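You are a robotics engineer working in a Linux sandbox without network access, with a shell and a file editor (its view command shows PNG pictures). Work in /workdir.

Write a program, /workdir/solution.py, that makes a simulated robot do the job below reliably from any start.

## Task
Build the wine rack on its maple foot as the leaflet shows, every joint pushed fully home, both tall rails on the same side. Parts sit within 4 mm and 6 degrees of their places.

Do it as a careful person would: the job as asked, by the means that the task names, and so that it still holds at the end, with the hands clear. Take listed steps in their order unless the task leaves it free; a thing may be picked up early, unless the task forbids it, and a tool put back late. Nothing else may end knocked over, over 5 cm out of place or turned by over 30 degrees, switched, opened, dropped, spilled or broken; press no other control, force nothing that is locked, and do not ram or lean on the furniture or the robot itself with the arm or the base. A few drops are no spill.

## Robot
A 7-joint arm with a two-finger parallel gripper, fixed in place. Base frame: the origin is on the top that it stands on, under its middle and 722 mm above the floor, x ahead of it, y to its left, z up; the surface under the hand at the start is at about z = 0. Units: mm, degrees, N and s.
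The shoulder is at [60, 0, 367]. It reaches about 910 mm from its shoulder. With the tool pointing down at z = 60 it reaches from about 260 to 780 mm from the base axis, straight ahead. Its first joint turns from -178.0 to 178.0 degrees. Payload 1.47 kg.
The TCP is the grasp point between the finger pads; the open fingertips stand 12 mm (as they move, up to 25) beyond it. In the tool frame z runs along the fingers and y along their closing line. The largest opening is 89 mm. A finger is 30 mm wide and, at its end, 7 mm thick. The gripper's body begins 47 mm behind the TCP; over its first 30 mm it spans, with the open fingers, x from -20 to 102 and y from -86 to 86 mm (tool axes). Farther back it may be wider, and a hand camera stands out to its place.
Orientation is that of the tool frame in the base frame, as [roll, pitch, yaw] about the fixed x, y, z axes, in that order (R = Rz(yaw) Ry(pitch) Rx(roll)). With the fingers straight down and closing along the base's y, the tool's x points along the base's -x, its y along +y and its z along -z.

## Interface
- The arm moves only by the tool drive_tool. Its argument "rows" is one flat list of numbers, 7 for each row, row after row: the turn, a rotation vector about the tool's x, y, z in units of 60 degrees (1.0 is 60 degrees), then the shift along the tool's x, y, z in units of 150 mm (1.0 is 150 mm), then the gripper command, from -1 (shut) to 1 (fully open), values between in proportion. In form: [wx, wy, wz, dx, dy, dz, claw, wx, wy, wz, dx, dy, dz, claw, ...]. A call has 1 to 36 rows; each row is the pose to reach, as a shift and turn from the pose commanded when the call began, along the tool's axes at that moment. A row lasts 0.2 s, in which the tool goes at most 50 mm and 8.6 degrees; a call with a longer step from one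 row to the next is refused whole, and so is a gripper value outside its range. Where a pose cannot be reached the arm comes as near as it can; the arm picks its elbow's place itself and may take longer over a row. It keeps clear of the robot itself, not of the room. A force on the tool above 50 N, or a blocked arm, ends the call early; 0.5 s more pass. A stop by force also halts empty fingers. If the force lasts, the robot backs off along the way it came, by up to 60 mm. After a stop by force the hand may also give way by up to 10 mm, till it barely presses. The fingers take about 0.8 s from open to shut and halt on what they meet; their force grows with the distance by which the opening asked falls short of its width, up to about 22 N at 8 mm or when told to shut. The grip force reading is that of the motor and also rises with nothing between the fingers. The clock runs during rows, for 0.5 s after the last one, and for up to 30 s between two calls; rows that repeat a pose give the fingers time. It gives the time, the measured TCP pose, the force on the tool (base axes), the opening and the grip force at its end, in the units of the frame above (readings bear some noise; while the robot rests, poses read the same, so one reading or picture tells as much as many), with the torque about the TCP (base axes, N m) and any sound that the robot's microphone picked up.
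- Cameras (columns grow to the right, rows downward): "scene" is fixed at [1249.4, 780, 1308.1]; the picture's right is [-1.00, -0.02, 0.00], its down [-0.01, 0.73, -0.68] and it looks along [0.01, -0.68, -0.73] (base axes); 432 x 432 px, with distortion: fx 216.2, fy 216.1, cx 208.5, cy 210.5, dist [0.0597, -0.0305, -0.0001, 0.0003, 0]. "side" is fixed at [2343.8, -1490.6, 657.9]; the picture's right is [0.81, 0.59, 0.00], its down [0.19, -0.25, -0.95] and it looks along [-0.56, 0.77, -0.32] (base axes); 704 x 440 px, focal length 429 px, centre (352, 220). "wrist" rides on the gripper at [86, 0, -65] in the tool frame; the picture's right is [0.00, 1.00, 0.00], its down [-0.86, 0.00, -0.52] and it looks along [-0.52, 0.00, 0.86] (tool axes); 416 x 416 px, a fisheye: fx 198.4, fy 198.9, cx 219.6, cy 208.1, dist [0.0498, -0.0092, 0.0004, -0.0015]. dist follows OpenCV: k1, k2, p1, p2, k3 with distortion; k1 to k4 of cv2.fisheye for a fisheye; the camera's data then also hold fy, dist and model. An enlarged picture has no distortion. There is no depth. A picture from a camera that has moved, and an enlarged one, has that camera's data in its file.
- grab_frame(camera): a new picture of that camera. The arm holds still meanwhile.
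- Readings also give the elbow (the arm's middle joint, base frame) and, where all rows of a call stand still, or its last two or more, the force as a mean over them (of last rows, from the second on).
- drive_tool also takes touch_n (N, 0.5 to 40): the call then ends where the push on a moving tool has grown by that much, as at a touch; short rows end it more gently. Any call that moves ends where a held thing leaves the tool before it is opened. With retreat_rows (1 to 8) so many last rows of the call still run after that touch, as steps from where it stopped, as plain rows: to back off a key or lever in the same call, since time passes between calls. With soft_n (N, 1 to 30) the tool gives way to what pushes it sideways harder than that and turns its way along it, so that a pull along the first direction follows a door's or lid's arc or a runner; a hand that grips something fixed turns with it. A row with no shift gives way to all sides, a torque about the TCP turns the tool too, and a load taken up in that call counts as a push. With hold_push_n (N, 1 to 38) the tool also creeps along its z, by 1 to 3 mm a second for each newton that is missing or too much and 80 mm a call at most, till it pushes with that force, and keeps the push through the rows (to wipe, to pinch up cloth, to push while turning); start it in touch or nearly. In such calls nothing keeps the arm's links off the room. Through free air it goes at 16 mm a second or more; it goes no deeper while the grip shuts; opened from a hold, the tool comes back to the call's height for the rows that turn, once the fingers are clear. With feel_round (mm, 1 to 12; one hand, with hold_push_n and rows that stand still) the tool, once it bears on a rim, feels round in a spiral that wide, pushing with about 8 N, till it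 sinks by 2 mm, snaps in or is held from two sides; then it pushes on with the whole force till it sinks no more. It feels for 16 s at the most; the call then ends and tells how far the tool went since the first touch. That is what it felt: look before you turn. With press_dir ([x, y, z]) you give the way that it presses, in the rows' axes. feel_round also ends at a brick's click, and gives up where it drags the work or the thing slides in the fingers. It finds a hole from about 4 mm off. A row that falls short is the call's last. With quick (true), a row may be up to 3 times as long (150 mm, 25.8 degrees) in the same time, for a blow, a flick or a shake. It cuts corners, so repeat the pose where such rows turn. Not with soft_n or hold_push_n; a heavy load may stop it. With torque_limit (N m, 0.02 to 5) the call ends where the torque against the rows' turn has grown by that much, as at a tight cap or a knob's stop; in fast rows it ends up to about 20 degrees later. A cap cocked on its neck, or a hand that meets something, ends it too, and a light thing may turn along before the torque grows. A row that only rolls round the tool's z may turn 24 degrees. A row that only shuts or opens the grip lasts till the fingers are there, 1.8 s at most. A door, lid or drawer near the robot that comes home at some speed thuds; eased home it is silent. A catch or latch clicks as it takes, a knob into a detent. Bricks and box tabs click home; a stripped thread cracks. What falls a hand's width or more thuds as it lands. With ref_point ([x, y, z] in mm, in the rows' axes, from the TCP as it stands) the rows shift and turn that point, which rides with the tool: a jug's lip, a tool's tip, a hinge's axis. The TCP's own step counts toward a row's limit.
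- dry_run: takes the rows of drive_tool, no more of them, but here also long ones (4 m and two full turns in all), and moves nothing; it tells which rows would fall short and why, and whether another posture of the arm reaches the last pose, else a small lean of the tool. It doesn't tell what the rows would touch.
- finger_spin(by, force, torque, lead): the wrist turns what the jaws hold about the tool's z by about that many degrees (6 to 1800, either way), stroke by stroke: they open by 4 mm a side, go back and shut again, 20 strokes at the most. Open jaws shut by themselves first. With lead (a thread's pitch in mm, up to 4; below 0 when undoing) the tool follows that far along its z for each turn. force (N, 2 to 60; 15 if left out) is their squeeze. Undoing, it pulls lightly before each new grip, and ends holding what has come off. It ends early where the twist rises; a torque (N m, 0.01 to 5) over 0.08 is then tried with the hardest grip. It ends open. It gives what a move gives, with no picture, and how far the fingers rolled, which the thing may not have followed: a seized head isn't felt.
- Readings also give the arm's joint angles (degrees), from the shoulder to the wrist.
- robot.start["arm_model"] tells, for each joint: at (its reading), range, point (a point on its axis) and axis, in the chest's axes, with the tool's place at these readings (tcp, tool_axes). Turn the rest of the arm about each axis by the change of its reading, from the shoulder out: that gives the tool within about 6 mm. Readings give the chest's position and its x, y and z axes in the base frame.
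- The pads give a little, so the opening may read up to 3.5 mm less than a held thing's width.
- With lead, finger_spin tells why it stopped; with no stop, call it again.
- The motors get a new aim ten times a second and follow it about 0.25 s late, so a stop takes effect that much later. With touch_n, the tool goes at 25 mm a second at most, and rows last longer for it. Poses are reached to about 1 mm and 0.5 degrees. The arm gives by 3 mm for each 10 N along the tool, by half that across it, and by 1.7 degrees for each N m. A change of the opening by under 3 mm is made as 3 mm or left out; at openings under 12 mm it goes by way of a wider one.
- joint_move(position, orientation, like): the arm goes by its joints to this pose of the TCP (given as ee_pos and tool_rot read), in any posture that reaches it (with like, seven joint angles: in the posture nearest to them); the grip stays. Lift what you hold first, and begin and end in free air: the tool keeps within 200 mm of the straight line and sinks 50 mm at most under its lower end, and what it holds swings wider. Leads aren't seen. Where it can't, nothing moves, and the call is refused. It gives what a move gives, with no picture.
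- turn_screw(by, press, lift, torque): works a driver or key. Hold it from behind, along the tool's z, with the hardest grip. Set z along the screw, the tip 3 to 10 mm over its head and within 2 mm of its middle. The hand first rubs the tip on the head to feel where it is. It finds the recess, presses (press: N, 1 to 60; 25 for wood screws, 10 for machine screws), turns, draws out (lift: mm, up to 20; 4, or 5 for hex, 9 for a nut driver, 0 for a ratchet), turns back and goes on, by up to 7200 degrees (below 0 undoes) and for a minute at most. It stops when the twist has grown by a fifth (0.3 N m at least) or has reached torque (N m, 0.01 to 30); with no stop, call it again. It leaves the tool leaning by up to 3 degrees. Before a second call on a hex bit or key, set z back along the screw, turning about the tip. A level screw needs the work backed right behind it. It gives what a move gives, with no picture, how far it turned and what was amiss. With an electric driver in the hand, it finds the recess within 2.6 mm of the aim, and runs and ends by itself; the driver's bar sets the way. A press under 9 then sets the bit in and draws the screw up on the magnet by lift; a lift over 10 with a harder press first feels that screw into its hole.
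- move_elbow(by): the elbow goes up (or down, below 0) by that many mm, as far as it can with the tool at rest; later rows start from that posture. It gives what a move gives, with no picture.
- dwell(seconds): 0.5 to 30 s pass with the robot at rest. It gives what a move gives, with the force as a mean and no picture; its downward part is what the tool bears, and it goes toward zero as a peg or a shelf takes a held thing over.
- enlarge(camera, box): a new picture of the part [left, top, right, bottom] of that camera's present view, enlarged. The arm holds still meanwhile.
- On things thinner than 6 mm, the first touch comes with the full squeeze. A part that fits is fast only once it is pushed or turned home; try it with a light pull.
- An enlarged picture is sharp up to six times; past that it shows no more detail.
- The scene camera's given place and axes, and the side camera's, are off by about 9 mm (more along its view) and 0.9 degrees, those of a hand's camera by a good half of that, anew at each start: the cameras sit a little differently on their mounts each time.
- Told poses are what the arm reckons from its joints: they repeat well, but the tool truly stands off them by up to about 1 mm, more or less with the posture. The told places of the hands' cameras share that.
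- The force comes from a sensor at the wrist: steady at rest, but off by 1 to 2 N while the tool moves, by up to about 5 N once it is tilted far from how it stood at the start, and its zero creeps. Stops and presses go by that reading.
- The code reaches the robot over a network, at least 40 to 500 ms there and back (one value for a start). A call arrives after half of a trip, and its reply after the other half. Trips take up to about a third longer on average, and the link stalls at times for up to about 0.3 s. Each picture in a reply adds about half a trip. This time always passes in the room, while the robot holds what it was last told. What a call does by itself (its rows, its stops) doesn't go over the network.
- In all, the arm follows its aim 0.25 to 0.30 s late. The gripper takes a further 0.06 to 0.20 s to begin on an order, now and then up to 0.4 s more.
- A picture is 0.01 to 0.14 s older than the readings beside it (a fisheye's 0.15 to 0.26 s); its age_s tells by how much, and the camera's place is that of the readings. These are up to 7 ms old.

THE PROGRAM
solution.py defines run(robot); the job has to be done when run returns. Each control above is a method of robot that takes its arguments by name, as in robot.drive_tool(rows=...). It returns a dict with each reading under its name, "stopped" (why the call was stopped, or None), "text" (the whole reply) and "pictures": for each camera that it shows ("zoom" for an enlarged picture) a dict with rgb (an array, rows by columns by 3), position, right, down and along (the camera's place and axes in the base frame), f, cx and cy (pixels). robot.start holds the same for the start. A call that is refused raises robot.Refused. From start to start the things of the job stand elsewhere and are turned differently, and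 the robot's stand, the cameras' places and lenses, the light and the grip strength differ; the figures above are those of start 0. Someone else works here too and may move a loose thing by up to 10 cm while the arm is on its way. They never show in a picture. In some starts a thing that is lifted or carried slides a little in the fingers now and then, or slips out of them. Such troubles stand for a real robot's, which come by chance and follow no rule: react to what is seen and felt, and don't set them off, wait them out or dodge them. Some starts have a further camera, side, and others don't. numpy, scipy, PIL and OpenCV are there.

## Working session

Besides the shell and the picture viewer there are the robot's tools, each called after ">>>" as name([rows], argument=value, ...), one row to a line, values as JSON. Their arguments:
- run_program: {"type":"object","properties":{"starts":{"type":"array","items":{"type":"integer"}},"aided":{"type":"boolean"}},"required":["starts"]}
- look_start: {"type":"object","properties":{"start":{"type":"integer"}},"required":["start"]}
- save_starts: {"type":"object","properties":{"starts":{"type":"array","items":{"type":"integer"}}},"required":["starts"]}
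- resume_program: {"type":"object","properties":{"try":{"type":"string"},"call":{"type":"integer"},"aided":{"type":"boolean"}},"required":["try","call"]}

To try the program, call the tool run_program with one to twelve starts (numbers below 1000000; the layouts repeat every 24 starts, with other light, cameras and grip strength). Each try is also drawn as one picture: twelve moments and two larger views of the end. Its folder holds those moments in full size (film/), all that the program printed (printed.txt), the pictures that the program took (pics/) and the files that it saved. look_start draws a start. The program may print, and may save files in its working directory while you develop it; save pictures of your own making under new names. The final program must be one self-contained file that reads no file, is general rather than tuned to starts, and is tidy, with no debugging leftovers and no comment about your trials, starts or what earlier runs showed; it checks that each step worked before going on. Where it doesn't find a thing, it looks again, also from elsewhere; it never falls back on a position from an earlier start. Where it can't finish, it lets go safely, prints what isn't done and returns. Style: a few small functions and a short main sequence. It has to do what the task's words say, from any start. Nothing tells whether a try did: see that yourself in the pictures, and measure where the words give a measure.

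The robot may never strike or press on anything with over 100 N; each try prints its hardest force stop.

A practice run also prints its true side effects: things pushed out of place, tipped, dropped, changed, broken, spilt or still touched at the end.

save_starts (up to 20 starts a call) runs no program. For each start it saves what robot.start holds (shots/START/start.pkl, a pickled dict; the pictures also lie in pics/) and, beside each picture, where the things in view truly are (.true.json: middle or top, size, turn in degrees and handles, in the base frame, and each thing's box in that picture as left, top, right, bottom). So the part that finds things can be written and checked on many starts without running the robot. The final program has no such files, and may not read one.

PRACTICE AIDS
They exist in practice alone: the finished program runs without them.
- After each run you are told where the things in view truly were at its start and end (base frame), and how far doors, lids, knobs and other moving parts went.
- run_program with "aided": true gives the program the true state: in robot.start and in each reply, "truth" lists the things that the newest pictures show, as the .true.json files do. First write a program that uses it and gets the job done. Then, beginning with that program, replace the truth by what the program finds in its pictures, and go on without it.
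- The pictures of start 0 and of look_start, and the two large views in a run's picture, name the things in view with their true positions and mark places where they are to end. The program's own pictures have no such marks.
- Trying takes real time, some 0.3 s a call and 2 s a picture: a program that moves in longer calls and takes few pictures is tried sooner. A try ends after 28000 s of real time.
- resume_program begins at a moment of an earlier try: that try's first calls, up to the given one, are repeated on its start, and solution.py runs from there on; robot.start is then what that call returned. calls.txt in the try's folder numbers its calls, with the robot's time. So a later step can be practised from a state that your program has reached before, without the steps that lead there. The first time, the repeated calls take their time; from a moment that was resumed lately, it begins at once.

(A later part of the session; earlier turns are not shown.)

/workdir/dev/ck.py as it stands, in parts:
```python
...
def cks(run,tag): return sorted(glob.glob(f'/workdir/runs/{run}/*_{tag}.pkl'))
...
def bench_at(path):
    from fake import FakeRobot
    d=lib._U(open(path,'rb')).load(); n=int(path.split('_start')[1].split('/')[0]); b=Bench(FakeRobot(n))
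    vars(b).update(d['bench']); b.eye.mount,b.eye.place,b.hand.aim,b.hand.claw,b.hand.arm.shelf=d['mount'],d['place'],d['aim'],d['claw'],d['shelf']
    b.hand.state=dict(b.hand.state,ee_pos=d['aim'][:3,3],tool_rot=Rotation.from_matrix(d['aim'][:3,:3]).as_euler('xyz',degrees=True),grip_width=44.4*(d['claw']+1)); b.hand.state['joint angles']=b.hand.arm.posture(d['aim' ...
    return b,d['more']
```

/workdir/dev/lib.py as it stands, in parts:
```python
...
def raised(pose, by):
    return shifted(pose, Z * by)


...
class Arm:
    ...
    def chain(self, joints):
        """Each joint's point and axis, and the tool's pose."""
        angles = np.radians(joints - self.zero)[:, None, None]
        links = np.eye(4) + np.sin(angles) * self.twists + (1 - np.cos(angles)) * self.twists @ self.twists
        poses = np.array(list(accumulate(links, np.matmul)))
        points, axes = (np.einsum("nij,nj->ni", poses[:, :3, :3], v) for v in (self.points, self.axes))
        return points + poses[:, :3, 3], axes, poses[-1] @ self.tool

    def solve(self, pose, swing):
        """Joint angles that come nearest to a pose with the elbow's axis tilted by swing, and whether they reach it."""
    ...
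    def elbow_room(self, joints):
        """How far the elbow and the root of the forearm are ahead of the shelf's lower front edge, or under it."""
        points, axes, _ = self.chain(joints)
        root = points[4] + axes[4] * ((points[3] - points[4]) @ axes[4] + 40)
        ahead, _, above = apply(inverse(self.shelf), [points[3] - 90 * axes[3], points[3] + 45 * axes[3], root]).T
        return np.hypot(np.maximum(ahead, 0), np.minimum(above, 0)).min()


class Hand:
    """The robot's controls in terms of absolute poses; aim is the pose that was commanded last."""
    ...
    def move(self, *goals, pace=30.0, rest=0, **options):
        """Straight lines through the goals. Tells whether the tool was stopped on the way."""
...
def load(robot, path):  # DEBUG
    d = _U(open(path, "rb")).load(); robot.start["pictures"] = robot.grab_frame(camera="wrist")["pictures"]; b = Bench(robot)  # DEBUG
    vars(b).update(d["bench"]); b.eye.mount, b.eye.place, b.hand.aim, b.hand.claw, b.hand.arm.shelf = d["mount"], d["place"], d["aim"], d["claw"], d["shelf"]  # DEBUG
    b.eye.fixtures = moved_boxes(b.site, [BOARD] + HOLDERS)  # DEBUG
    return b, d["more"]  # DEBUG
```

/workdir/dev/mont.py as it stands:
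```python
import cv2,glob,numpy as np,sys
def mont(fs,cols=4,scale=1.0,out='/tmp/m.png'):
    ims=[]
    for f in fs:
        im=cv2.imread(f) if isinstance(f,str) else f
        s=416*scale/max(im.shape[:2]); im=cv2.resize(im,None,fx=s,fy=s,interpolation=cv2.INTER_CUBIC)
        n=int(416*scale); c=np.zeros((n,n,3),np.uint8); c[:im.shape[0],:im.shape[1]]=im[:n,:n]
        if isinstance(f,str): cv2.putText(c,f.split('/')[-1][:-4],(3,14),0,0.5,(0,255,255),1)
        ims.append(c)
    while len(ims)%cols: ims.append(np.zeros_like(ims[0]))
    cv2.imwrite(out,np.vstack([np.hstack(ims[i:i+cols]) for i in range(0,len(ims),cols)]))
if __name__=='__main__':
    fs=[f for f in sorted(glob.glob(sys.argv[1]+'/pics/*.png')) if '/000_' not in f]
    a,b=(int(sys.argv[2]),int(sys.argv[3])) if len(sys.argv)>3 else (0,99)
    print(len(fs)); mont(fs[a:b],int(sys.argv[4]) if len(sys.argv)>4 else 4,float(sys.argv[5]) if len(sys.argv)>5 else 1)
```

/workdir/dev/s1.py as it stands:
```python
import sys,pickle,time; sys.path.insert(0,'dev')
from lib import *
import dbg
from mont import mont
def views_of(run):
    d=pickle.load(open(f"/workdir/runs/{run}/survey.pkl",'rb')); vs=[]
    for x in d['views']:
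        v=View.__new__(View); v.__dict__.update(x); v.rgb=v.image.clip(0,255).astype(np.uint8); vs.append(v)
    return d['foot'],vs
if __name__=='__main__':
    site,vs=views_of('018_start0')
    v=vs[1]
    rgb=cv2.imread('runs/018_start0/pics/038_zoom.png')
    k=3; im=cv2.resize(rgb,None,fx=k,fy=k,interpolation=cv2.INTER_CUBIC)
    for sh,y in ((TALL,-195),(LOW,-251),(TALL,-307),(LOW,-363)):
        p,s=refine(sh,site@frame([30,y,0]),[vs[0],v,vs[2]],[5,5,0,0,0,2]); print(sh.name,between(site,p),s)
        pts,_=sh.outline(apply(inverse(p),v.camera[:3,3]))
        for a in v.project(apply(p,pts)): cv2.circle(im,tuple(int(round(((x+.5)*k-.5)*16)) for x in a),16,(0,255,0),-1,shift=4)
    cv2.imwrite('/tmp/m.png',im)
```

```bash
cd /workdir && grep -v '^seen\|^unfold\|^sight' runs/044_start13/log.txt | sed 's/  */ /g' | cut -c1-170 | tail -42; cat dev/ck.py; cat dev/fake.py; cat dev/s4.py
```

```text
pushed -0.23 [-2.1 2.4 15.3]
verify [ 0.08 0.37 -0.32 -0.13 0.19 0.09] 0.93 [0.9308176100628931, 0.7806451612903226, 0.7261146496815286]
===== low rail [ 389.27 -765.72 35.5 ] True [ 44.81 5.03 -54.54 -47.9 -24.22 167.05] 32 55 32 55 434.6
inspect low rail [ 0.21 0. 0.32 -0. 0.19 0.16] 0.87
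gripped 16.4 27.6 [ 1.3 -2.9 0. ]
lifted 15.7 [ -0.5 -6.3 -14.7] None 452.8
TROUBLE a low rail is caught where it stands 458.0 None
===== low rail [ 386.73 -762.05 35.5 ] True [ 44.81 5.03 -54.54 -47.9 -24.22 167.05] 32 55 32 55 484.9
inspect low rail [ 0.5 0.71 0.14 0. 0.07 -0.07] 0.91
gripped 16.4 27.8 [ 1.7 -0.1 0.3]
lifted 15.7 [ -0.4 -7.1 -15. ] None 514.5
TROUBLE a low rail is caught where it stands 519.5 None
===== low rail [ 383.18 -760.17 35.5 ] True [ 44.81 5.03 -60.54 -47.9 -24.22 167.05] 32 55 32 55 546.5
inspect low rail [ 0.28 0.07 0.33 0. 0.13 -0.07] 0.92
gripped 15.0 28.3 [2.2 1.8 0.8]
lifted 14.3 [ -0.1 -6.7 -16.1] None 576.7
TROUBLE a low rail is caught where it stands 581.5 None
===== low rail [ 378.99 -758.27 35.5 ] True [ 45.73 3.35 -47.15 -52.91 -16.16 167.81] 29 55 29 55 607.5
inspect low rail [0.82 0.55 0.1 0. 0.23 0.02] 0.98
gripped 15.0 27.5 [ 1.7 -6. 0.4]
lifted 14.3 [ -0.5 -6. -12.7] None 636.2
TROUBLE a low rail is caught where it stands 641.5 None
===== low rail [ 377.82 -753.22 35.5 ] True [ 44.81 3.38 -55.2 -48.57 -16.31 169.39] 29 55 29 55 668.4
inspect low rail [0.69 0.29 0.86 0. 0.32 0.02] 0.97
gripped 14.3 27.5 [ 0.6 -1.6 1.2]
lifted 14.0 [ -0.4 -6.1 -15.5] None 699.8
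TROUBLE a low rail is caught where it stands 705.1 None
===== low rail [ 377.78 -750.69 35.5 ] True [ 44.81 3.38 -55.2 -48.57 -16.31 169.39] 29 55 29 55 731.7
inspect low rail [ 0.65 -0.03 1.5 0. 0.43 0.04] 0.97
gripped 14.3 28.3 [1.3 0.2 0.3]
lifted 13.6 [ -0.3 -6.2 -15.2] None 765.5
TROUBLE a low rail is caught where it stands 770.8 None
===== low rail [ 376.56 -748.53 35.5 ] True [ 44.81 3.38 -61.2 -48.57 -16.31 169.39] 29 55 29 55 796.1
inspect low rail [-0.11 -0.3 2.28 -0. 0.3 0.08] 0.97
gripped 14.0 27.8 [0.9 1.2 0.6]
lifted 13.3 [ -0.4 -6. -16.4] None 827.5
TROUBLE a low rail is caught where it stands 832.6 None
===== low rail [ 376.7 -745.44 35.5 ] True [ 45.73 3.35 -47.15 -52.91 -16.16 167.81] 29 55 29 55 860.0
inspect low rail [1.19 0.09 0.55 0. 0.1 0.07] 0.86
gripped 14.7 27.9 [ 1.5 -3. 2.5]
lifted 14.0 [ -0.3 -6.5 -15.3] None 887.9
TROUBLE a low rail is caught where it stands 892.2 None
import sys,glob,time; sys.path.insert(0,'/workdir/dev')
from lib import *
import lib, dbg
from mont import mont
lib.log=lambda *a: print(*[round(x, 2) if isinstance(x, float) else x for x in a])
def ck(path):
    d=lib._U(open(path,'rb')).load(); run=path.rsplit('/',1)[0]
    fs=[f for f in sorted(glob.glob(run+'/pics/*.png'),key=lambda f:int(f.split('/')[-1].split('_')[0])) if '/000_' not in f and ('wrist' in f or 'zoom' in f)]
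    vs=[]
    for x in d['more'].get('views',[]):
        v=View.__new__(View); v.__dict__.update(x); v.file=fs[v.n]; v.rgb=cv2.imread(v.file)[:,:,::-1].copy(); v.image=cv2.GaussianBlur(v.rgb.astype(np.float32),(0,0),0.7); vs.append(v)
    return d,vs
def cks(run,tag): return sorted(glob.glob(f'/workdir/runs/{run}/*_{tag}.pkl'))
def overlay(v,items,k=2,others=()):
    im=cv2.resize(np.ascontiguousarray(v.rgb[:,:,::-1]),None,fx=k,fy=k,interpolation=cv2.INTER_CUBIC)
    for sh,p in items:
        pts=apply(p,sh.outline(apply(inverse(p),v.camera[:3,3]))[0]); pts=pts[v.shows(pts,others)]
        for a in v.project(pts): cv2.circle(im,tuple(int(round(((x+.5)*k-.5)*16)) for x in a),14,(0,255,0),-1,shift=4)
    return im
def bench_at(path):
    from fake import FakeRobot
    d=lib._U(open(path,'rb')).load(); n=int(path.split('_start')[1].split('/')[0]); b=Bench(FakeRobot(n))
    vars(b).update(d['bench']); b.eye.mount,b.eye.place,b.hand.aim,b.hand.claw,b.hand.arm.shelf=d['mount'],d['place'],d['aim'],d['claw'],d['shelf']
    b.hand.state=dict(b.hand.state,ee_pos=d['aim'][:3,3],tool_rot=Rotation.from_matrix(d['aim'][:3,:3]).as_euler('xyz',degrees=True),grip_width=44.4*(d['claw']+1)); b.hand.state['joint angles']=b.hand.arm.posture(d['aim'])
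    return b,d['more']
from s1 import *
import lib
lib.log=lambda *a: print(*[round(x, 2) if isinstance(x, float) else x for x in a])
class FakeRobot:
    def __init__(s,n): s.start=pickle.load(open(f'/workdir/shots/{n%24}/start.pkl','rb'))
    def dwell(s,**k): return s.start
    def grab_frame(s,**k): return s.start
def fake(n,site):
    b=Bench(FakeRobot(n)); b.set_site(site); put(b,next(p for p in b.viewpoints(apply(site,[100,100,0]),340) if b.hand.arm.posture(p) is not None)); return b
def put(b,p,w=None):
    b.hand.aim=p; b.hand.state=dict(b.hand.state,ee_pos=p[:3,3],tool_rot=Rotation.from_matrix(p[:3,:3]).as_euler('xyz',degrees=True),grip_width=w or 40); b.hand.state['joint angles']=b.hand.arm.posture(p)
from fake import *
import sys
SH={'tall':TALL,'low':LOW,'runner':RUNNER,'post':POST,'finial':FINIAL}
def scene(s):
    c,yaw,R=dbg.board(s); site=frame([*(c+R@[-30,0]),12],yaw); b=fake(s,site); b.parts=[b.foot]
    for t in dbg.truth(s):
        sh=next((v for k,v in SH.items() if k in t['name'].split()),None)
        if sh is None: continue
        at=np.array(t['centre'])-Z*sh.height/2
        if sh is FINIAL and t['centre'][2]==12: pose=lying(sh,at*[1,1,0],t['yaw'])
        else: pose=frame(at,t['yaw']+(90 if sh is RUNNER else 0))
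        b.parts.append(Part(sh,pose))
    while missing(b,FINIAL): b.parts.append(Part(FINIAL,site@frame([100,250,0])))
    b.slots=leaflet(b.foot)
    return b
def desc(b,part,hold,t,l):
    g=inverse(part.pose)@t.tool; e=Rotation.from_matrix((frame(roll=180)@hold.grip)[:3,:3]).as_euler('XYZ',degrees=True)
    return f"{part.shape.name}{part.middle[:2].round()}{'' if part.upright else 'L'} p{e[1]:.0f} r{np.degrees(np.arcsin(t.tool[2,1])):.0f} tilt{np.degrees(np.arccos(min(1,-t.tool[2,2]))):.0f} x{hold.grip[0,3]:.0f} z{hold.grip[2,3]:.0f} o{t.opening}/{l.opening} b{t.back}/{l.back} j3 {b.hand.arm.posture(backed(t.tool,t.back))[2]:.0f}/{b.hand.arm.posture(raised(l.tool,HOVER[part.shape]))[2]:.0f} j7 {b.hand.arm.posture(t.tool)[6]:.0f}/{b.hand.arm.posture(l.tool)[6]:.0f}"
def play(b,out):
    for _ in range(24):
        slot=next((s for s in b.slots if not s.part),None)
        if not slot: return
        t0=time.time()
        try: p,fit=choose(b,slot)
        except Trouble: p=None
        if not p or len(b.parked)>3: out.append(f"NONE {slot.shape.name} {[(q.middle.round(),q.upright) for q in b.loose(slot.shape)]}"); return
        part,hold,t,l=p; d=desc(b,*p)
        put(b,lift_off(t.tool,t.back)[1],hold.width); b.held,b.in_hand=part,inverse(hold.grip); r=b.route(raised(l.tool,HOVER[part.shape]),ELBOW_UP) or b.route(raised(l.tool,HOVER[part.shape]),ELBOW_FREE); b.held=None
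        d+=f' legs{len(r)}' if r else ' NOROUTE'
        part.pose=l.tool@inverse(hold.grip); put(b,backed(l.tool,l.back),l.opening); dt=time.time()-t0
        if fit: part.fitted=True; slot.part=part
        else: b.parked.append(part.middle); d='PARK '+d+f' -> {apply(inverse(b.site),part.middle).round()}'
        if not fit or dt>5 or not r or 'L p' in d or VERB: out.append(d+f' {dt:.1f}s')
VERB=len(sys.argv)<4
def one(s):
    b=scene(s); t=time.time(); out=[]; play(b,out)
    return '\n   '.join([f'{s} {time.time()-t:.0f}s']+out)
if __name__=='__main__':
    from multiprocessing import Pool
    with Pool(2) as P:
        for r in P.imap(one,map(int,sys.argv[1:])): print(r,flush=True)
```

```bash
cd /workdir && ls runs/044_start5 | grep -v pkl; grep -n -i 'refus' runs/044_start5/calls.txt | head -8 | cut -c1-400; grep -c . runs/044_start5/calls.txt; sed -n '200,206p' runs/044_start5/calls.txt | cut -c1-300; cat runs/044_start5/printed.txt | head -20
```

```text
calls.txt
film
film.png
log.txt
pics
printed.txt
solution.py
687
200 269.7 s enlarge
201 269.8 s enlarge
202 270.7 s drive_tool
203 273.3 s drive_tool
204 275.3 s drive_tool
205 276.5 s drive_tool
206 277.7 s drive_tool
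Trying again: there is no clear way
Trying again: there is no clear way
Trying again: there is no clear way
Trying again: there is no clear way
Trying again: there is no clear way
Trying again: there is no clear way
Trying again: there is no clear way
open: []
```

```bash
cd /workdir && grep -v '^seen\|^unfold\|^sight' runs/044_start1/log.txt | sed 's/  */ /g' | cut -c1-170 | grep -B12 -m1 -A4 REFUSED; grep -h REFUSED runs/04[1-4]*/log.txt | sed 's/  */ /g' | grep 'REFUSED 2' | sort | uniq -c | sort -rn | head -30
```

```text
inspect finial [ 0.48 0.11 -0.22 0. 0. 0. ] 0.93
gripped 23.5 27.4 [-0.1 -0.2 0.3]
lifted 23.5 [ 0.3 -0.3 0. ] None 566.4
in hand [-0.91 -0.42 0.44 -0. 0. -0. ] 0.95 [-1.64 -0.41 0.13 -0. 0.93 -0. ] 0.97 23.5
support runner [ 0.29 -0.51 -0.1 0. -0. -0.02] 0.94
down 0.33 [ 0.29 0.41 -0.38 -0.02 -0. -0.12] [-0.8 0. 0.2] 23.5 stopped in row 1: 
pushed 0.33 [-0.3 0. 0.5]
verify [-0.41 1.03 0.49 -0.1 0.06 0. ] 0.91 [0.9076923076923077, 0.6153846153846154, 0.5230769230769231]
===== finial [246.68 153.15 27. ] True [ 0.11 0.4 -29.73 -9.16 -7.03 -104.7 ] 30 55 40 55 585.9
inspect finial [ 0.79 -1.49 -0.55 0. 0. 0. ] 0.95
gripped 24.0 28.2 [-0.1 -0.1 -0.1]
lifted 24.0 [ 0.1 -0.3 -0.3] None 617.8
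REFUSED 2 [149. 22. -88. 168. 40. 24. -83.] [ 118. 50. -112. 142. 38. 83. -53.]
REFUSED 1 [149. 22. -88. 168. 40. 24. -83.] [ 134. 36. -100. 155. 39. 53. -68.]
REFUSED 0 [149. 22. -88. 168. 40. 24. -83.] [141. 29. -94. 162. 39. 39. -75.]
TROUBLE there is no clear way 619.1 None
REFUSED 2 [149. 22. -88. 168. 40. 24. -83.] [138. 46. -96. 146. 31. 75. -97.]
      7 REFUSED 2 [149. 22. -88. 168. 40. 24. -83.] [138. 46. -96. 146. 31. 75. -97.]
      1 REFUSED 2 [149. 22. -88. 168. 40. 24. -83.] [ 118. 50. -112. 142. 38. 83. -53.]
      1 REFUSED 2 [-18. 40. -1. 100. 1. 69. 0.] [ 3. 53. -1. 92. -35. 87. 157.]
      1 REFUSED 2 [ 72. 16. 3. 111. 5. 61. 13.] [ 140. 48. -107. 137. 36. 83. 127.]
      1 REFUSED 2 [ 69. 28. 2. 109. 6. 73. 8.] [ 127. 47. -104. 132. 41. 94. -18.]
      1 REFUSED 2 [ 68. 28. 2. 109. 6. 72. 8.] [ 127. 47. -104. 132. 41. 94. -18.]
      1 REFUSED 2 [ 67. 18. 5. 108. 1. 62. 11.] [ 140. 48. -107. 137. 36. 83. 127.]
      1 REFUSED 2 [ 48. 7. 5. 129. 2. 66. 6.] [ 125. 47. -104. 134. 38. 89. -50.]
      1 REFUSED 2 [ 144. 14. -102. 131. 6. 79. 155.] [ 138. 50. -112. 152. 27. 74. 116.]
      1 REFUSED 2 [ 143. 30. -108. 142. 15. 76. 137.] [ 76. 12. 0. 120. 3. 46. 14.]
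      1 REFUSED 2 [ 143. 14. -102. 131. 6. 79. 154.] [ 138. 50. -112. 152. 27. 74. 116.]
      1 REFUSED 2 [ 142. 30. -108. 142. 15. 76. 137.] [ 76. 12. 0. 120. 3. 46. 14.]
      1 REFUSED 2 [ 12. 41. -2. 74. -20. 108. 143.] [-21. 35. 1. 86. 29. 70. -72.]
      1 REFUSED 2 [ -6. 44. -1. 98. -27. 71. -28.] [ 5. 30. -1. 131. -71. 53. 156.]
```

```bash
cd /workdir && awk '$2>290 && $2<325' runs/044_start5/calls.txt; cat dev/e11.py; cat dev/mk.sh; python - <<'E'
import pickle,numpy as np
d=pickle.load(open('/workdir/shots/5/start.pkl','rb'))
print(d['arm_model']); print(d['text'][:1500])
E
```

```text
218 291.3 s drive_tool
219 292.5 s drive_tool
220 293.5 s dwell
221 293.6 s enlarge
222 293.7 s enlarge
223 297.3 s drive_tool
224 299.3 s joint_move
225 300.9 s joint_move
226 301.9 s joint_move
227 303.0 s dwell
228 303.0 s enlarge
229 303.1 s enlarge
230 304.0 s drive_tool
231 306.6 s drive_tool
232 308.6 s drive_tool
233 309.8 s drive_tool
234 311.0 s drive_tool
235 316.1 s joint_move
236 317.9 s joint_move
237 319.2 s joint_move
238 322.3 s joint_move
239 323.3 s joint_move
240 324.5 s drive_tool
def run(robot):
    h = Hand(robot); j = np.array([-21.47, 34.62, 0.53, 85.81, 28.64, 69.99, -72.45])
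    print(h.swing(j), h.joints, h.width); print(open("log.txt").read())
#!/bin/bash
# usage: mk.sh extra.py  -> solution.py = library + extra
cd /workdir; cat dev/p[0-9]_*.py > dev/lib.py; cat dev/lib.py "$@" > solution.py
{'at': [30.0, 2.34, 6.88, 111.67, -0.3, 65.96, -142.99], 'range': [[-175.0, 175.0], [-116.0, 118.0], [-175.0, 175.0], [-3.0, 181.0], [-175.0, 175.0], [-95.0, 178.0], [-175.0, 175.0]], 'point': [[60.0, 0.0, 0.0], [60.0, 0.0, 0.0], [70.4, 6.0, 292.8], [112.3, 37.5, 290.7], [387.7, 244.4, 222.2], [387.7, 244.4, 222.2], [448.4, 290.2, 125.2]], 'axis': [[0.0, 0.0, 1.0], [-0.5, 0.866, 0.0], [0.0354, 0.0204, 0.9992], [-0.6, 0.8, 0.0049], [0.7297, 0.5497, -0.4067], [-0.6017, 0.7987, 0.0001], [0.0005, 0.0005, -1.0]], 'slides': [False, False, False, False, False, False, False], 'tcp': [448.5, 290.2, -24.6], 'tool_axes': [[-1.0, 0.0003, -0.0005], [0.0003, 1.0, 0.0005], [0.0005, 0.0005, -1.0]]}
time: 0.0
ee_pos: [448.6, 290.2, 342.3]
tool_rot: [180.0, 0.0, 180.0]
ft_force: [0.0, 0.0, 0.0]
moment: [0.0, 0.0, 0.0]
grip_width: 88.7
finger_force: 0.0
joint angles: [30.0, 2.3, 6.9, 111.7, -0.3, 66.0, -143.0]
elbow: [111.9, 37.0, 657.8]
chest position: [0.1, -0.2, 367.0]
chest axes: [[1.0, 0.0, 0.0], [0.0, 1.0, 0.0], [0.0, 0.0, 1.0]]
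```

```bash
cd /workdir && cat > dev/e11.py <<'E'
def run(robot):
    h = Hand(robot); print(h.joints)
    def go(j):
        j = np.array(j, float); goal = h.arm.chain(j)[2]
        angles = Rotation.from_matrix(goal[:3, :3]).as_euler("xyz", degrees=True)
        try:
            h.state = robot.joint_move(position=goal[:3, 3].tolist(), orientation=angles.tolist(), like=j.tolist())
            print("ok", j, goal[:3, 3], h.joints, h.state["elbow"]); return True
        except robot.Refused as e:
            print("REF", j, goal[:3, 3], h.arm.chain(j)[0][3], e); return False
    go([125, 47, -104, 134, 38, 89, -50])
    go([83, 25, -47, 132, 18, 76, -20])
    go([125, 47, -104, 134, 38, 89, -50])
    go([103, 33, -73, 133, 26, 82, -32])
    go([125, 47, -104, 134, 38, 89, -50])
    go([114, 40, -88, 133, 32, 86, -41])
    go([119, 43, -96, 133, 35, 87, -45])
E
dev/mk.sh dev/e11.py
```

```text
(no output)
```

>>> resume_program(try="044_start5", call=234)

```text
start 5: the program ran to its end; ended at 317 s after 7 calls; force stops 0; side effects: wr runner1 is still touched; picture: runs/045_start5/film.png
truly, at the start (base frame, mm): tall notched rail middle [608.0, -78.0, 45.0], turned -135.0 degrees; low scalloped rail middle [648.0, -117.0, 35.0], turned -135.0 degrees; notched maple runner middle [336.0, 195.0, 25.0], turned 135.0 degrees; tall notched rail middle [687.0, -157.0, 45.0], turned -135.0 degrees; low scalloped rail middle [727.0, -197.0, 35.0], turned -135.0 degrees; notched maple runner middle [296.0, 235.0, 25.0], turned 135.0 degrees; turned walnut post middle [284.0, 395.0, 89.0], turned 135.0 degrees; red finial middle [505.0, 226.0, 27.0], turned 180.0 degrees; turned walnut post middle [235.0, 345.0, 89.0], turned 135.0 degrees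; red finial middle [313.0, 430.0, 27.0], turned -68.0 degrees; turned walnut post middle [185.0, 296.0, 89.0], turned 135.0 degrees; red finial middle [457.0, 255.0, 27.0], turned -15.0 degrees; turned walnut post middle [136.0, 246.0, 89.0], turned 135.0 degrees; red finial middle [419.0, 337.0, 27.0], turned 86.0 degrees; wine rack parts board middle [470.0, 60.0, 15.0], turned 135.0 degrees; maple rack foot middle [449.0, 39.0, 25.0], turned 135.0 degrees
truly, at the end (base frame, mm): tall notched rail middle [491.0, 82.0, 45.0], turned 135.0 degrees; low scalloped rail middle [406.0, -3.0, 35.0], turned -45.0 degrees; notched maple runner middle [540.0, -52.0, 146.0], turned 135.0 degrees; tall notched rail middle [687.0, -157.0, 45.0], turned -135.0 degrees; low scalloped rail middle [727.0, -197.0, 35.0], turned -135.0 degrees; notched maple runner middle [306.0, 157.0, 214.0], turned 131.0 degrees; turned walnut post middle [606.0, 14.0, 97.0], turned 75.0 degrees; red finial middle [505.0, 226.0, 27.0], turned 180.0 degrees; turned walnut post middle [422.0, 197.0, 97.0], turned 108.0 degrees; turned walnut post middle [474.0, -118.0, 97.0], turned 60.0 degrees; red finial middle [457.0, 255.0, 27.0], turned -15.0 degrees; turned walnut post middle [291.0, 66.0, 97.0], turned 75.0 degrees; red finial middle [419.0, 337.0, 27.0], turned 86.0 degrees; maple rack foot middle [448.0, 40.0, 25.0], turned 135.0 degrees; wine rack parts board middle [470.0, 60.0, 15.0], turned 135.0 degrees; wine rack leaflet middle [319.0, -264.0, 133.0], turned 118.0 degrees
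[ 44.4   7.4   0.4 156.7  -0.5  16.2   0.1]
REF [ 125.   47. -104.  134.   38.   89.  -50.] [313.41 168.74 251.28] [-16.2  197.54 576.09] it found no way there; nothing moved
ok [ 83.  25. -47. 132.  18.  76. -20.] [267.14 164.83 141.93] [ 79.9  23.5 -43.8 132.2  16.6  75.2 -18.7] [123.0, 142.9, 620.0]
REF [ 125.   47. -104.  134.   38.   89.  -50.] [313.41 168.74 251.28] [-16.2  197.54 576.09] it found no way there; nothing moved
ok [103.  33. -73. 133.  26.  82. -32.] [282.61 146.5  172.79] [101.1  29.8 -70.9 133.2  23.7  80.8 -29.8] [78.0, 167.1, 612.8]
REF [ 125.   47. -104.  134.   38.   89.  -50.] [313.41 168.74 251.28] [-16.2  197.54 576.09] it found no way there; nothing moved
ok [114.  40. -88. 133.  32.  86. -41.] [298.14 153.15 204.49] [113.9  37.2 -87.3 133.2  30.2  84.7 -38.8] [35.0, 185.2, 599.0]
ok [119.  43. -96. 133.  35.  87. -45.] [312.07 160.37 227.37] [119.5  41.2 -96.  133.2  33.8  86.  -43.9] [12.0, 190.1, 591.2]
```

```bash
cd /workdir && cat > dev/e11.py <<'E'
def run(robot):
    h = Hand(robot); print(h.joints)
    def go(j, like=None):
        j = np.array(j, float); goal = h.arm.chain(j)[2]
        angles = Rotation.from_matrix(goal[:3, :3]).as_euler("xyz", degrees=True)
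        try:
            h.state = robot.joint_move(position=goal[:3, 3].tolist(), orientation=angles.tolist(), like=(j if like is None else like).tolist()); h.aim = goal
            print("ok", j, goal[:3, 3], h.joints, h.state["elbow"]); return True
        except robot.Refused as e:
            print("REF", j, goal[:3, 3], h.arm.chain(j)[0][3], e); return False
    go([83, 25, -47, 132, 18, 76, -20])
    go([103, 33, -73, 133, 26, 82, -32])
    go([119, 43, -96, 133, 35, 87, -45])
    go([122, 45, -100, 133.5, 36.5, 88, -47.5])
    go([125, 47, -104, 134, 38, 89, -50])
    go([125, 47, -104, 134, 38, 89, -50], h.joints)
    g = h.arm.chain(np.array([125, 47, -104, 134, 38, 89, -50.]))[2]
    h.move(g); print(h.joints, h.state["elbow"], h.state["stopped"])
    go([125, 47, -104, 134, 38, 89, -50])
    for by in (-10, -10, -10, -10):
        h.state = robot.move_elbow(by=by); print(h.joints, h.state["elbow"], h.state["text"][:100].replace("\n", " "))
        go(h.joints + [0, 0, 0, 0, 0, 0, 5])
    for d in (-20, -20, -20):
        h.move(raised(h.aim, d)); print(h.joints, h.state["elbow"])
E
dev/mk.sh dev/e11.py; cd dev; cat > t21.py <<'E'
from ck import *
b,_=bench_at(cks('044_start5','fit')[7]); arm=b.hand.arm
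p=arm.chain(np.array([125, 47, -104, 134, 38, 89, -50.]))[2]
for s in (0,-8,-15,-22,-28,-35,-42,8,15,28):
    j,ok=arm.solve(p,s); print(s,j.round(),ok,round(arm.elbow_room(j)),arm.chain(j)[0][3].round())
E
python -W ignore t21.py
```

```text
0 [ 32.  -2.   0. 137.   3.  73. -15.] False 65 [ 96.  22. 662.]
-8 [ 154.   14. -120.  137.   13.   74.  -25.] False 48 [ 37.  62. 657.]
-15 [ 148.   17. -119.  137.   16.   75.  -27.] True 44 [ 34.  71. 655.]
-22 [ 139.   23. -111.  136.   21.   77.  -33.] True 53 [ 18. 102. 644.]
-28 [ 133.   30. -107.  136.   26.   80.  -38.] True 64 [  6. 130. 629.]
-35 [ 129.   38. -105.  135.   32.   84.  -44.] True 82 [ -7. 164. 607.]
-42 [ 125.   47. -104.  134.   38.   89.  -50.] True 106 [-16. 198. 576.]
8 [-91.  15. 120. 137.  -7.  73.  -5.] False 53 [105. -49. 657.]
15 [-85.  17. 119. 137. -10.  74.  -3.] True 50 [111. -56. 655.]
28 [-71.  30. 107. 136. -21.  77.   9.] True 55 [ 151. -108.  629.]
```

>>> resume_program(try="044_start5", call=234)

```text
start 5: the program ran to its end; ended at 324 s after 19 calls; force stops 0; side effects: none; picture: runs/046_start5/film.png
truly, at the start (base frame, mm): tall notched rail middle [608.0, -78.0, 45.0], turned -135.0 degrees; low scalloped rail middle [648.0, -117.0, 35.0], turned -135.0 degrees; notched maple runner middle [336.0, 195.0, 25.0], turned 135.0 degrees; tall notched rail middle [687.0, -157.0, 45.0], turned -135.0 degrees; low scalloped rail middle [727.0, -197.0, 35.0], turned -135.0 degrees; notched maple runner middle [296.0, 235.0, 25.0], turned 135.0 degrees; turned walnut post middle [284.0, 395.0, 89.0], turned 135.0 degrees; red finial middle [505.0, 226.0, 27.0], turned 180.0 degrees; turned walnut post middle [235.0, 345.0, 89.0], turned 135.0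 degrees; red finial middle [313.0, 430.0, 27.0], turned -68.0 degrees; turned walnut post middle [185.0, 296.0, 89.0], turned 135.0 degrees; red finial middle [457.0, 255.0, 27.0], turned -15.0 degrees; turned walnut post middle [136.0, 246.0, 89.0], turned 135.0 degrees; red finial middle [419.0, 337.0, 27.0], turned 86.0 degrees; wine rack parts board middle [470.0, 60.0, 15.0], turned 135.0 degrees; maple rack foot middle [449.0, 39.0, 25.0], turned 135.0 degrees
truly, at the end (base frame, mm): tall notched rail middle [491.0, 82.0, 45.0], turned 135.0 degrees; low scalloped rail middle [406.0, -3.0, 35.0], turned -45.0 degrees; notched maple runner middle [540.0, -52.0, 146.0], turned 135.0 degrees; tall notched rail middle [687.0, -157.0, 45.0], turned -135.0 degrees; low scalloped rail middle [727.0, -197.0, 35.0], turned -135.0 degrees; notched maple runner middle [281.0, 178.0, 24.0], turned 123.0 degrees; turned walnut post middle [606.0, 14.0, 97.0], turned 75.0 degrees; red finial middle [505.0, 226.0, 27.0], turned 180.0 degrees; turned walnut post middle [422.0, 197.0, 97.0], turned 108.0 degrees; turned walnut post middle [474.0, -118.0, 97.0], turned 60.0 degrees; red finial middle [457.0, 255.0, 27.0], turned -15.0 degrees; turned walnut post middle [291.0, 66.0, 97.0], turned 75.0 degrees; red finial middle [419.0, 337.0, 27.0], turned 86.0 degrees; maple rack foot middle [448.0, 40.0, 25.0], turned 135.0 degrees; wine rack parts board middle [470.0, 60.0, 15.0], turned 135.0 degrees; wine rack leaflet middle [319.0, -264.0, 133.0], turned 118.0 degrees
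[ 44.4   7.4   0.4 156.7  -0.5  16.2   0.1]
ok [ 83.  25. -47. 132.  18.  76. -20.] [267.14 164.83 141.93] [ 79.2  23.4 -43.2 132.   16.2  75.4 -18.5] [124.0, 141.9, 621.0]
ok [103.  33. -73. 133.  26.  82. -32.] [282.61 146.5  172.79] [101.   29.5 -70.6 133.2  23.3  80.6 -29.3] [78.0, 166.1, 612.8]
ok [119.  43. -96. 133.  35.  87. -45.] [312.07 160.37 227.37] [119.2  41.1 -95.8 133.   33.8  86.2 -43.8] [14.0, 190.2, 591.0]
REF [ 122.    45.  -100.   133.5   36.5   88.   -47.5] [313.01 163.98 238.84] [ -2.51 197.52 580.61] it found no way there; nothing moved
REF [ 125.   47. -104.  134.   38.   89.  -50.] [313.41 168.74 251.28] [-16.2  197.54 576.09] it found no way there; nothing moved
REF [ 125.   47. -104.  134.   38.   89.  -50.] [313.41 168.74 251.28] [-16.2  197.54 576.09] it found no way there; nothing moved
[ 131.2   33.9 -106.1  135.3   29.3   81.8  -40.9] [-2.0, 147.1, 618.2] None
REF [ 125.   47. -104.  134.   38.   89.  -50.] [313.41 168.74 251.28] [-16.2  197.54 576.09] it found no way there; nothing moved
[ 131.1   33.8 -106.   135.3   29.2   81.8  -40.9] [-0.9, 147.1, 618.0] time: 318.1 ee_pos: [313.2, 169.3, 251.4] tool_rot: [-171.7, 20.6, 46.7] ft_force: [-1.1, 0.7, -0.6]
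ok [ 131.1   33.8 -106.   135.3   29.2   81.8  -35.9] [313.02 168.9  251.38] [ 130.    35.1 -105.2  134.9   30.    82.6  -36.9] [-2.1, 152.9, 615.0]
[ 130.    35.1 -105.3  134.9   30.    82.6  -36.9] [-2.1, 152.9, 615.0] time: 319.9 ee_pos: [313.5, 169.5, 251.5] tool_rot: [-173.7, 21.5, 41.6] ft_force: [-1.1, 0.7, -0.7]
REF [ 130.    35.1 -105.3  134.9   30.    82.6  -31.9] [313.68 169.01 251.67] [ -2.21 152.81 614.69] it found no way there; nothing moved
[ 130.    35.1 -105.3  134.9   30.    82.6  -36.9] [-2.1, 152.9, 615.0] time: 320.8 ee_pos: [313.5, 169.5, 251.5] tool_rot: [-173.7, 21.5, 41.6] ft_force: [-1.2, 0.8, -0.4]
REF [ 130.    35.1 -105.3  134.9   30.    82.6  -31.9] [313.68 169.01 251.67] [ -2.21 152.81 614.69] it found no way there; nothing moved
[ 130.    35.1 -105.3  134.9   30.    82.6  -36.9] [-2.1, 152.9, 615.0] time: 321.8 ee_pos: [313.5, 169.5, 251.5] tool_rot: [-173.7, 21.5, 41.6] ft_force: [-1.3, 0.6, -0.3]
REF [ 130.    35.1 -105.3  134.9   30.    82.6  -31.9] [313.68 169.01 251.67] [ -2.21 152.81 614.69] it found no way there; nothing moved
[ 128.3   33.4 -101.7  136.6   30.4   78.8  -36.2] [6.1, 152.0, 616.9]
[125.5  32.7 -97.4 137.9  31.5  75.4 -36.3] [14.0, 153.9, 616.8]
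[121.9  32.1 -92.4 139.   32.7  72.  -36.6] [23.0, 157.9, 616.9]
```

```bash
cd /workdir && ls runs/046_start5/film | head -20; python - <<'E'
import pickle,glob,numpy as np
r=[]
for f in glob.glob('/workdir/shots/*/start.pkl'):
    d=pickle.load(open(f,'rb')); r.append((d['elbow'],d['joint angles']))
r.sort(key=lambda t:t[0][0])
for e,j in r[:6]: print(e,j)
E
```

```text
00_310s.png
01_310s.png
02_310s.png
03_310s.png
04_310s.png
05_310s.png
06_324s.png
07_324s.png
08_324s.png
09_324s.png
10_324s.png
11_324s.png
[3.1, -184.0, 594.0] [61.0, -46.5, -48.4, 137.7, -33.6, 79.3, -150.1]
[41.0, 136.0, 630.9] [-71.3, -35.9, 29.1, 141.9, 17.5, 71.3, 127.2]
[50.0, 110.1, 644.0] [-72.0, -30.2, 28.3, 135.4, 14.5, 72.3, 128.5]
[63.1, 8.9, 665.0] [41.1, -8.6, 5.2, 128.7, 0.9, 59.8, -134.3]
[67.1, 47.0, 660.9] [-57.9, -15.3, 35.6, 130.7, 9.9, 62.2, 151.9]
[69.0, 43.0, 660.8] [-59.1, -14.7, 34.4, 128.8, 9.1, 63.8, 150.3]
```

View /workdir/runs/046_start5/film.png

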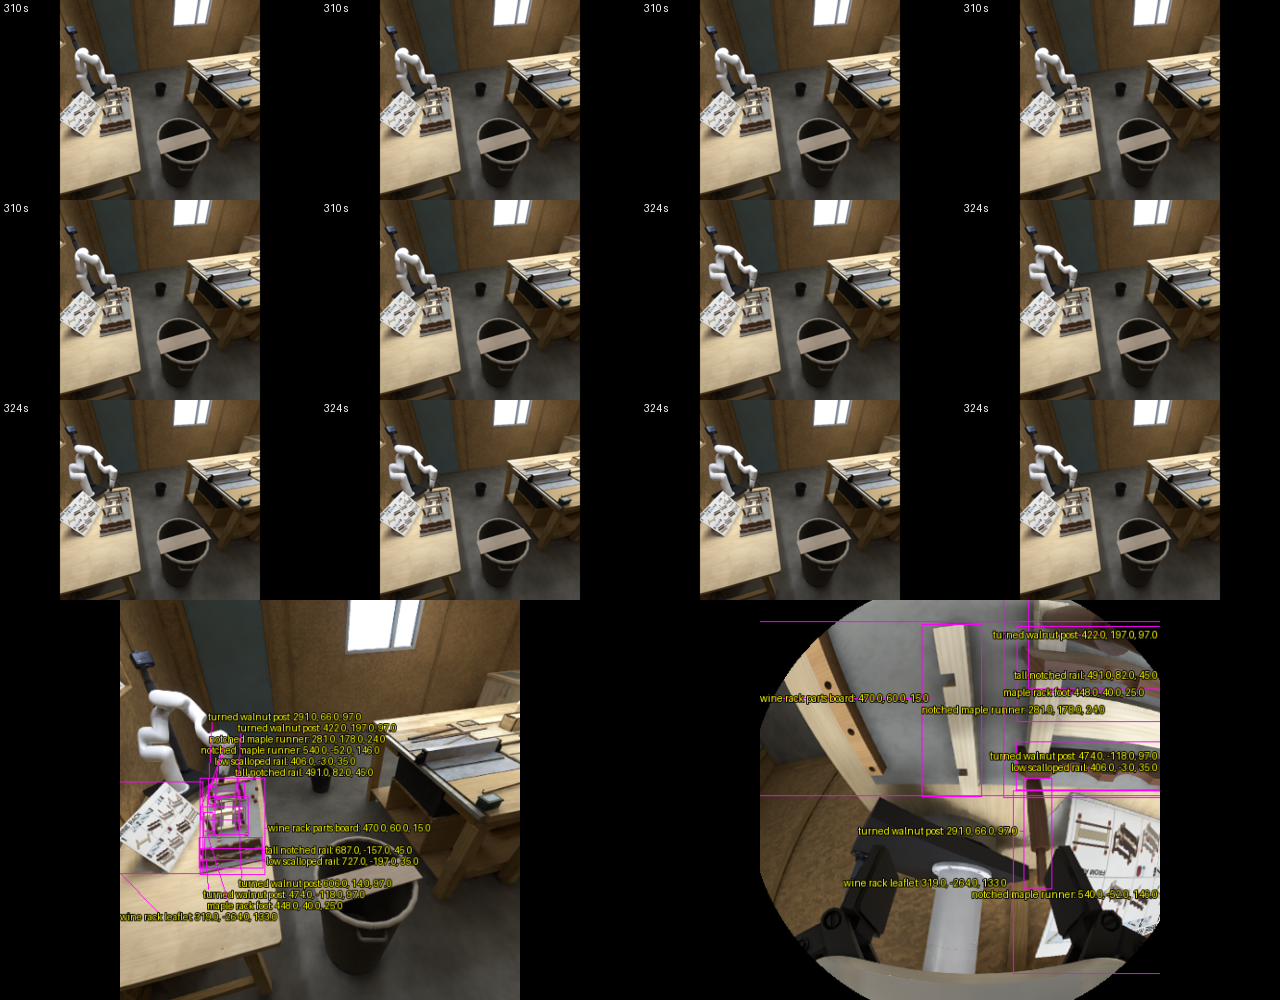

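```bash
cd /workdir && for s in 0 10 13; do echo "--- $s"; grep -v '^unfold\|^sight' runs/044_start$s/log.txt | sed 's/  */ /g' | cut -c1-210 | grep -B5 -m2 -A1 'TROUBLE' | grep -v '^seen\|^verify\|^pushed'; done; grep -l 'not in the fingers\|left the\|does not sit' runs/*/log.txt
```

```text
--- 0
===== finial [454.78 -84.65 27. ] True [ 0. 0. -27.5 0. -0. 15. ] 40 55 40 55 544.5
inspect finial [-0.46 -0.46 -0.35 0. 0. 0. ] 0.95
gripped 0.0 17.3 [ 0. -0.1 0. ]
lifted 0.0 [-0.1 -0.1 -0.4] None 561.8
TROUBLE a finial is not in the fingers 563.3 None
--- 10
===== finial [486.66 -75.8 27. ] True [ -3.23 -1.86 -31.67 -9.16 34.19 29.05] 34 55 40 55 601.6
inspect finial [ 0.14 -0.14 0.24 0. 0. 0. ] 0.95
gripped 23.9 28.2 [0.5 0.3 0. ]
lifted 23.9 [ 0.2 0.4 -0.4] None 623.6
posture [-32.61 3.33 -0.18 125.94 -19.67 78.48 156.9 ] [ -19.8 6.4 -5.9 140.8 -106.8 17.6 133.8] 99.29
TROUBLE the arm was stopped on its way 629.1 the held thing left the tool; the commanded pose is now the measured one
TROUBLE a finial is not in the fingers 630.7 None
--- 13
===== runner [ 374.93 -143.5 25. ] True [ 24.44 0. -31.55 0. -15. 0. ] 40 55 40 55 304.6
inspect runner [-0.64 0.46 -0.11 0. 0.12 -0.05] 0.99
gripped 24.1 27.4 [-0.7 -0.2 -0.3]
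lifted 24.1 [-0.7 0.3 -1.3] None 319.9
TROUBLE the arm was stopped on its way 323.2 the held thing left the tool; the commanded pose is now the measured one
TROUBLE a runner is not in the fingers 324.4 None
runs/044_start0/log.txt
runs/044_start10/log.txt
runs/044_start13/log.txt
```

```bash
cd /workdir && for s in 0 10 13; do echo "--- $s"; awk '/TROUBLE/{f=1} f&&/^seen/{print; n++} /^=====|^-----/{if(f&&n)exit}' runs/044_start$s/log.txt | sed 's/  */ /g' | cut -c1-120; done; ls runs | sed 's/_start.*//' | uniq -c | awk '{printf "%s:%s ", $2, $1}'
```

```text
--- 0
seen finial [-96.89 327.17 0. 0. 0. 0.07] [248.4 -62.56 12. ] 0.99
seen finial [ 55.99 274.09 0. 0. 0. 0.07] [ 401.22 -115.85 12. ] 0.99
seen finial [-197.35 286.77 -0.18 46.88 80.63 -47.05] [ 147.89 -102.84 11.82] 0.96
--- 10
seen finial [124.4 209.88 11.08 -28.34 86.29 28.52] [ 470.17 -181.65 23.08] 0.92
--- 13
seen runner [ 75.69 248.88 0. 0. 0. 8.54] [ 421.07 -141.18 12. ] 0.95
seen tall rail [ 29.85 -306.43 0. 0. 0. 0.06] [ 373.56 -696.35 12. ] 0.92
seen low rail [ 45.77 -375.76 0. 0. 0. 171.54] [ 389.27 -765.72 12. ] 0.84
seen finial [146.3 137.82 0. 0. 0. 0.17] [ 491.34 -252.45 12. ] 0.97
seen finial [ 37.07 325.07 0. 0. 0. 0.17] [382.68 -64.88 12. ] 0.97
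seen finial [-50.89 289.83 0. 0. 0. 0.17] [294.61 -99.85 12. ] 0.96
seen finial [-143.13 409.08 -0.25 -125.93 2.3 126.52] [202.73 19.67 11.75] 0.7
002:1 004:1 005:1 006:1 007:1 008:1 009:1 010:1 011:1 012:1 013:1 014:3 015:1 016:2 017:8 018:4 019:1 020:1 021:1 022:1 023:1 024:1 025:1 026:1 027:1 028:1 029:2 030:2 031:6 032:6 033:1 034:1 035:6 040:8 041:6 042:1 043:1 044:6 045:1 046:1 
```

```bash
cd /workdir && python - <<'E'
import pickle,glob,numpy as np,cv2
ims=[]
for s,cam,c in ((0,'scene',None),(5,'scene',None),(0,'side',None)):
    d=pickle.load(open(f'/workdir/shots/{s}/start.pkl','rb')); p=d['pictures'][cam]
    R=np.array([p['right'],p['down'],p['along']]); 
    def pr(x):
        l=(np.array(x,float)-p['position'])@R.T; u=l[:2]/l[2]
        if cam=='scene':
            k=p['dist']; r2=u@u; u=u*(1+k[0]*r2+k[1]*r2*r2)
        return u*p['f']+[p['cx'],p['cy']]
    c=pr([0,50,450]); h=95
    im=cv2.copyMakeBorder(p['rgb'][:,:,::-1].copy(),h,h,h,h,cv2.BORDER_CONSTANT)
    x0,y0=int(c[0]),int(c[1]); k=3
    im=cv2.resize(im[y0:y0+2*h,x0:x0+2*h],None,fx=k,fy=k,interpolation=cv2.INTER_CUBIC)
    im=np.clip(255*(im/255.)**0.6,0,255).astype(np.uint8)
    for (x,y),col in (((-100,0),(0,0,255)),((-100,150),(0,255,0)),((0,180),(255,0,0))):
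        for z in range(100,1100,100):
            q=(pr([x,y,z])-[x0-h,y0-h])*k; cv2.circle(im,(int(q[0]),int(q[1])),2,col,-1)
    ims.append(im)
cv2.imwrite('/tmp/mast.png',np.hstack(ims))
E
```

```text
(no output)
```

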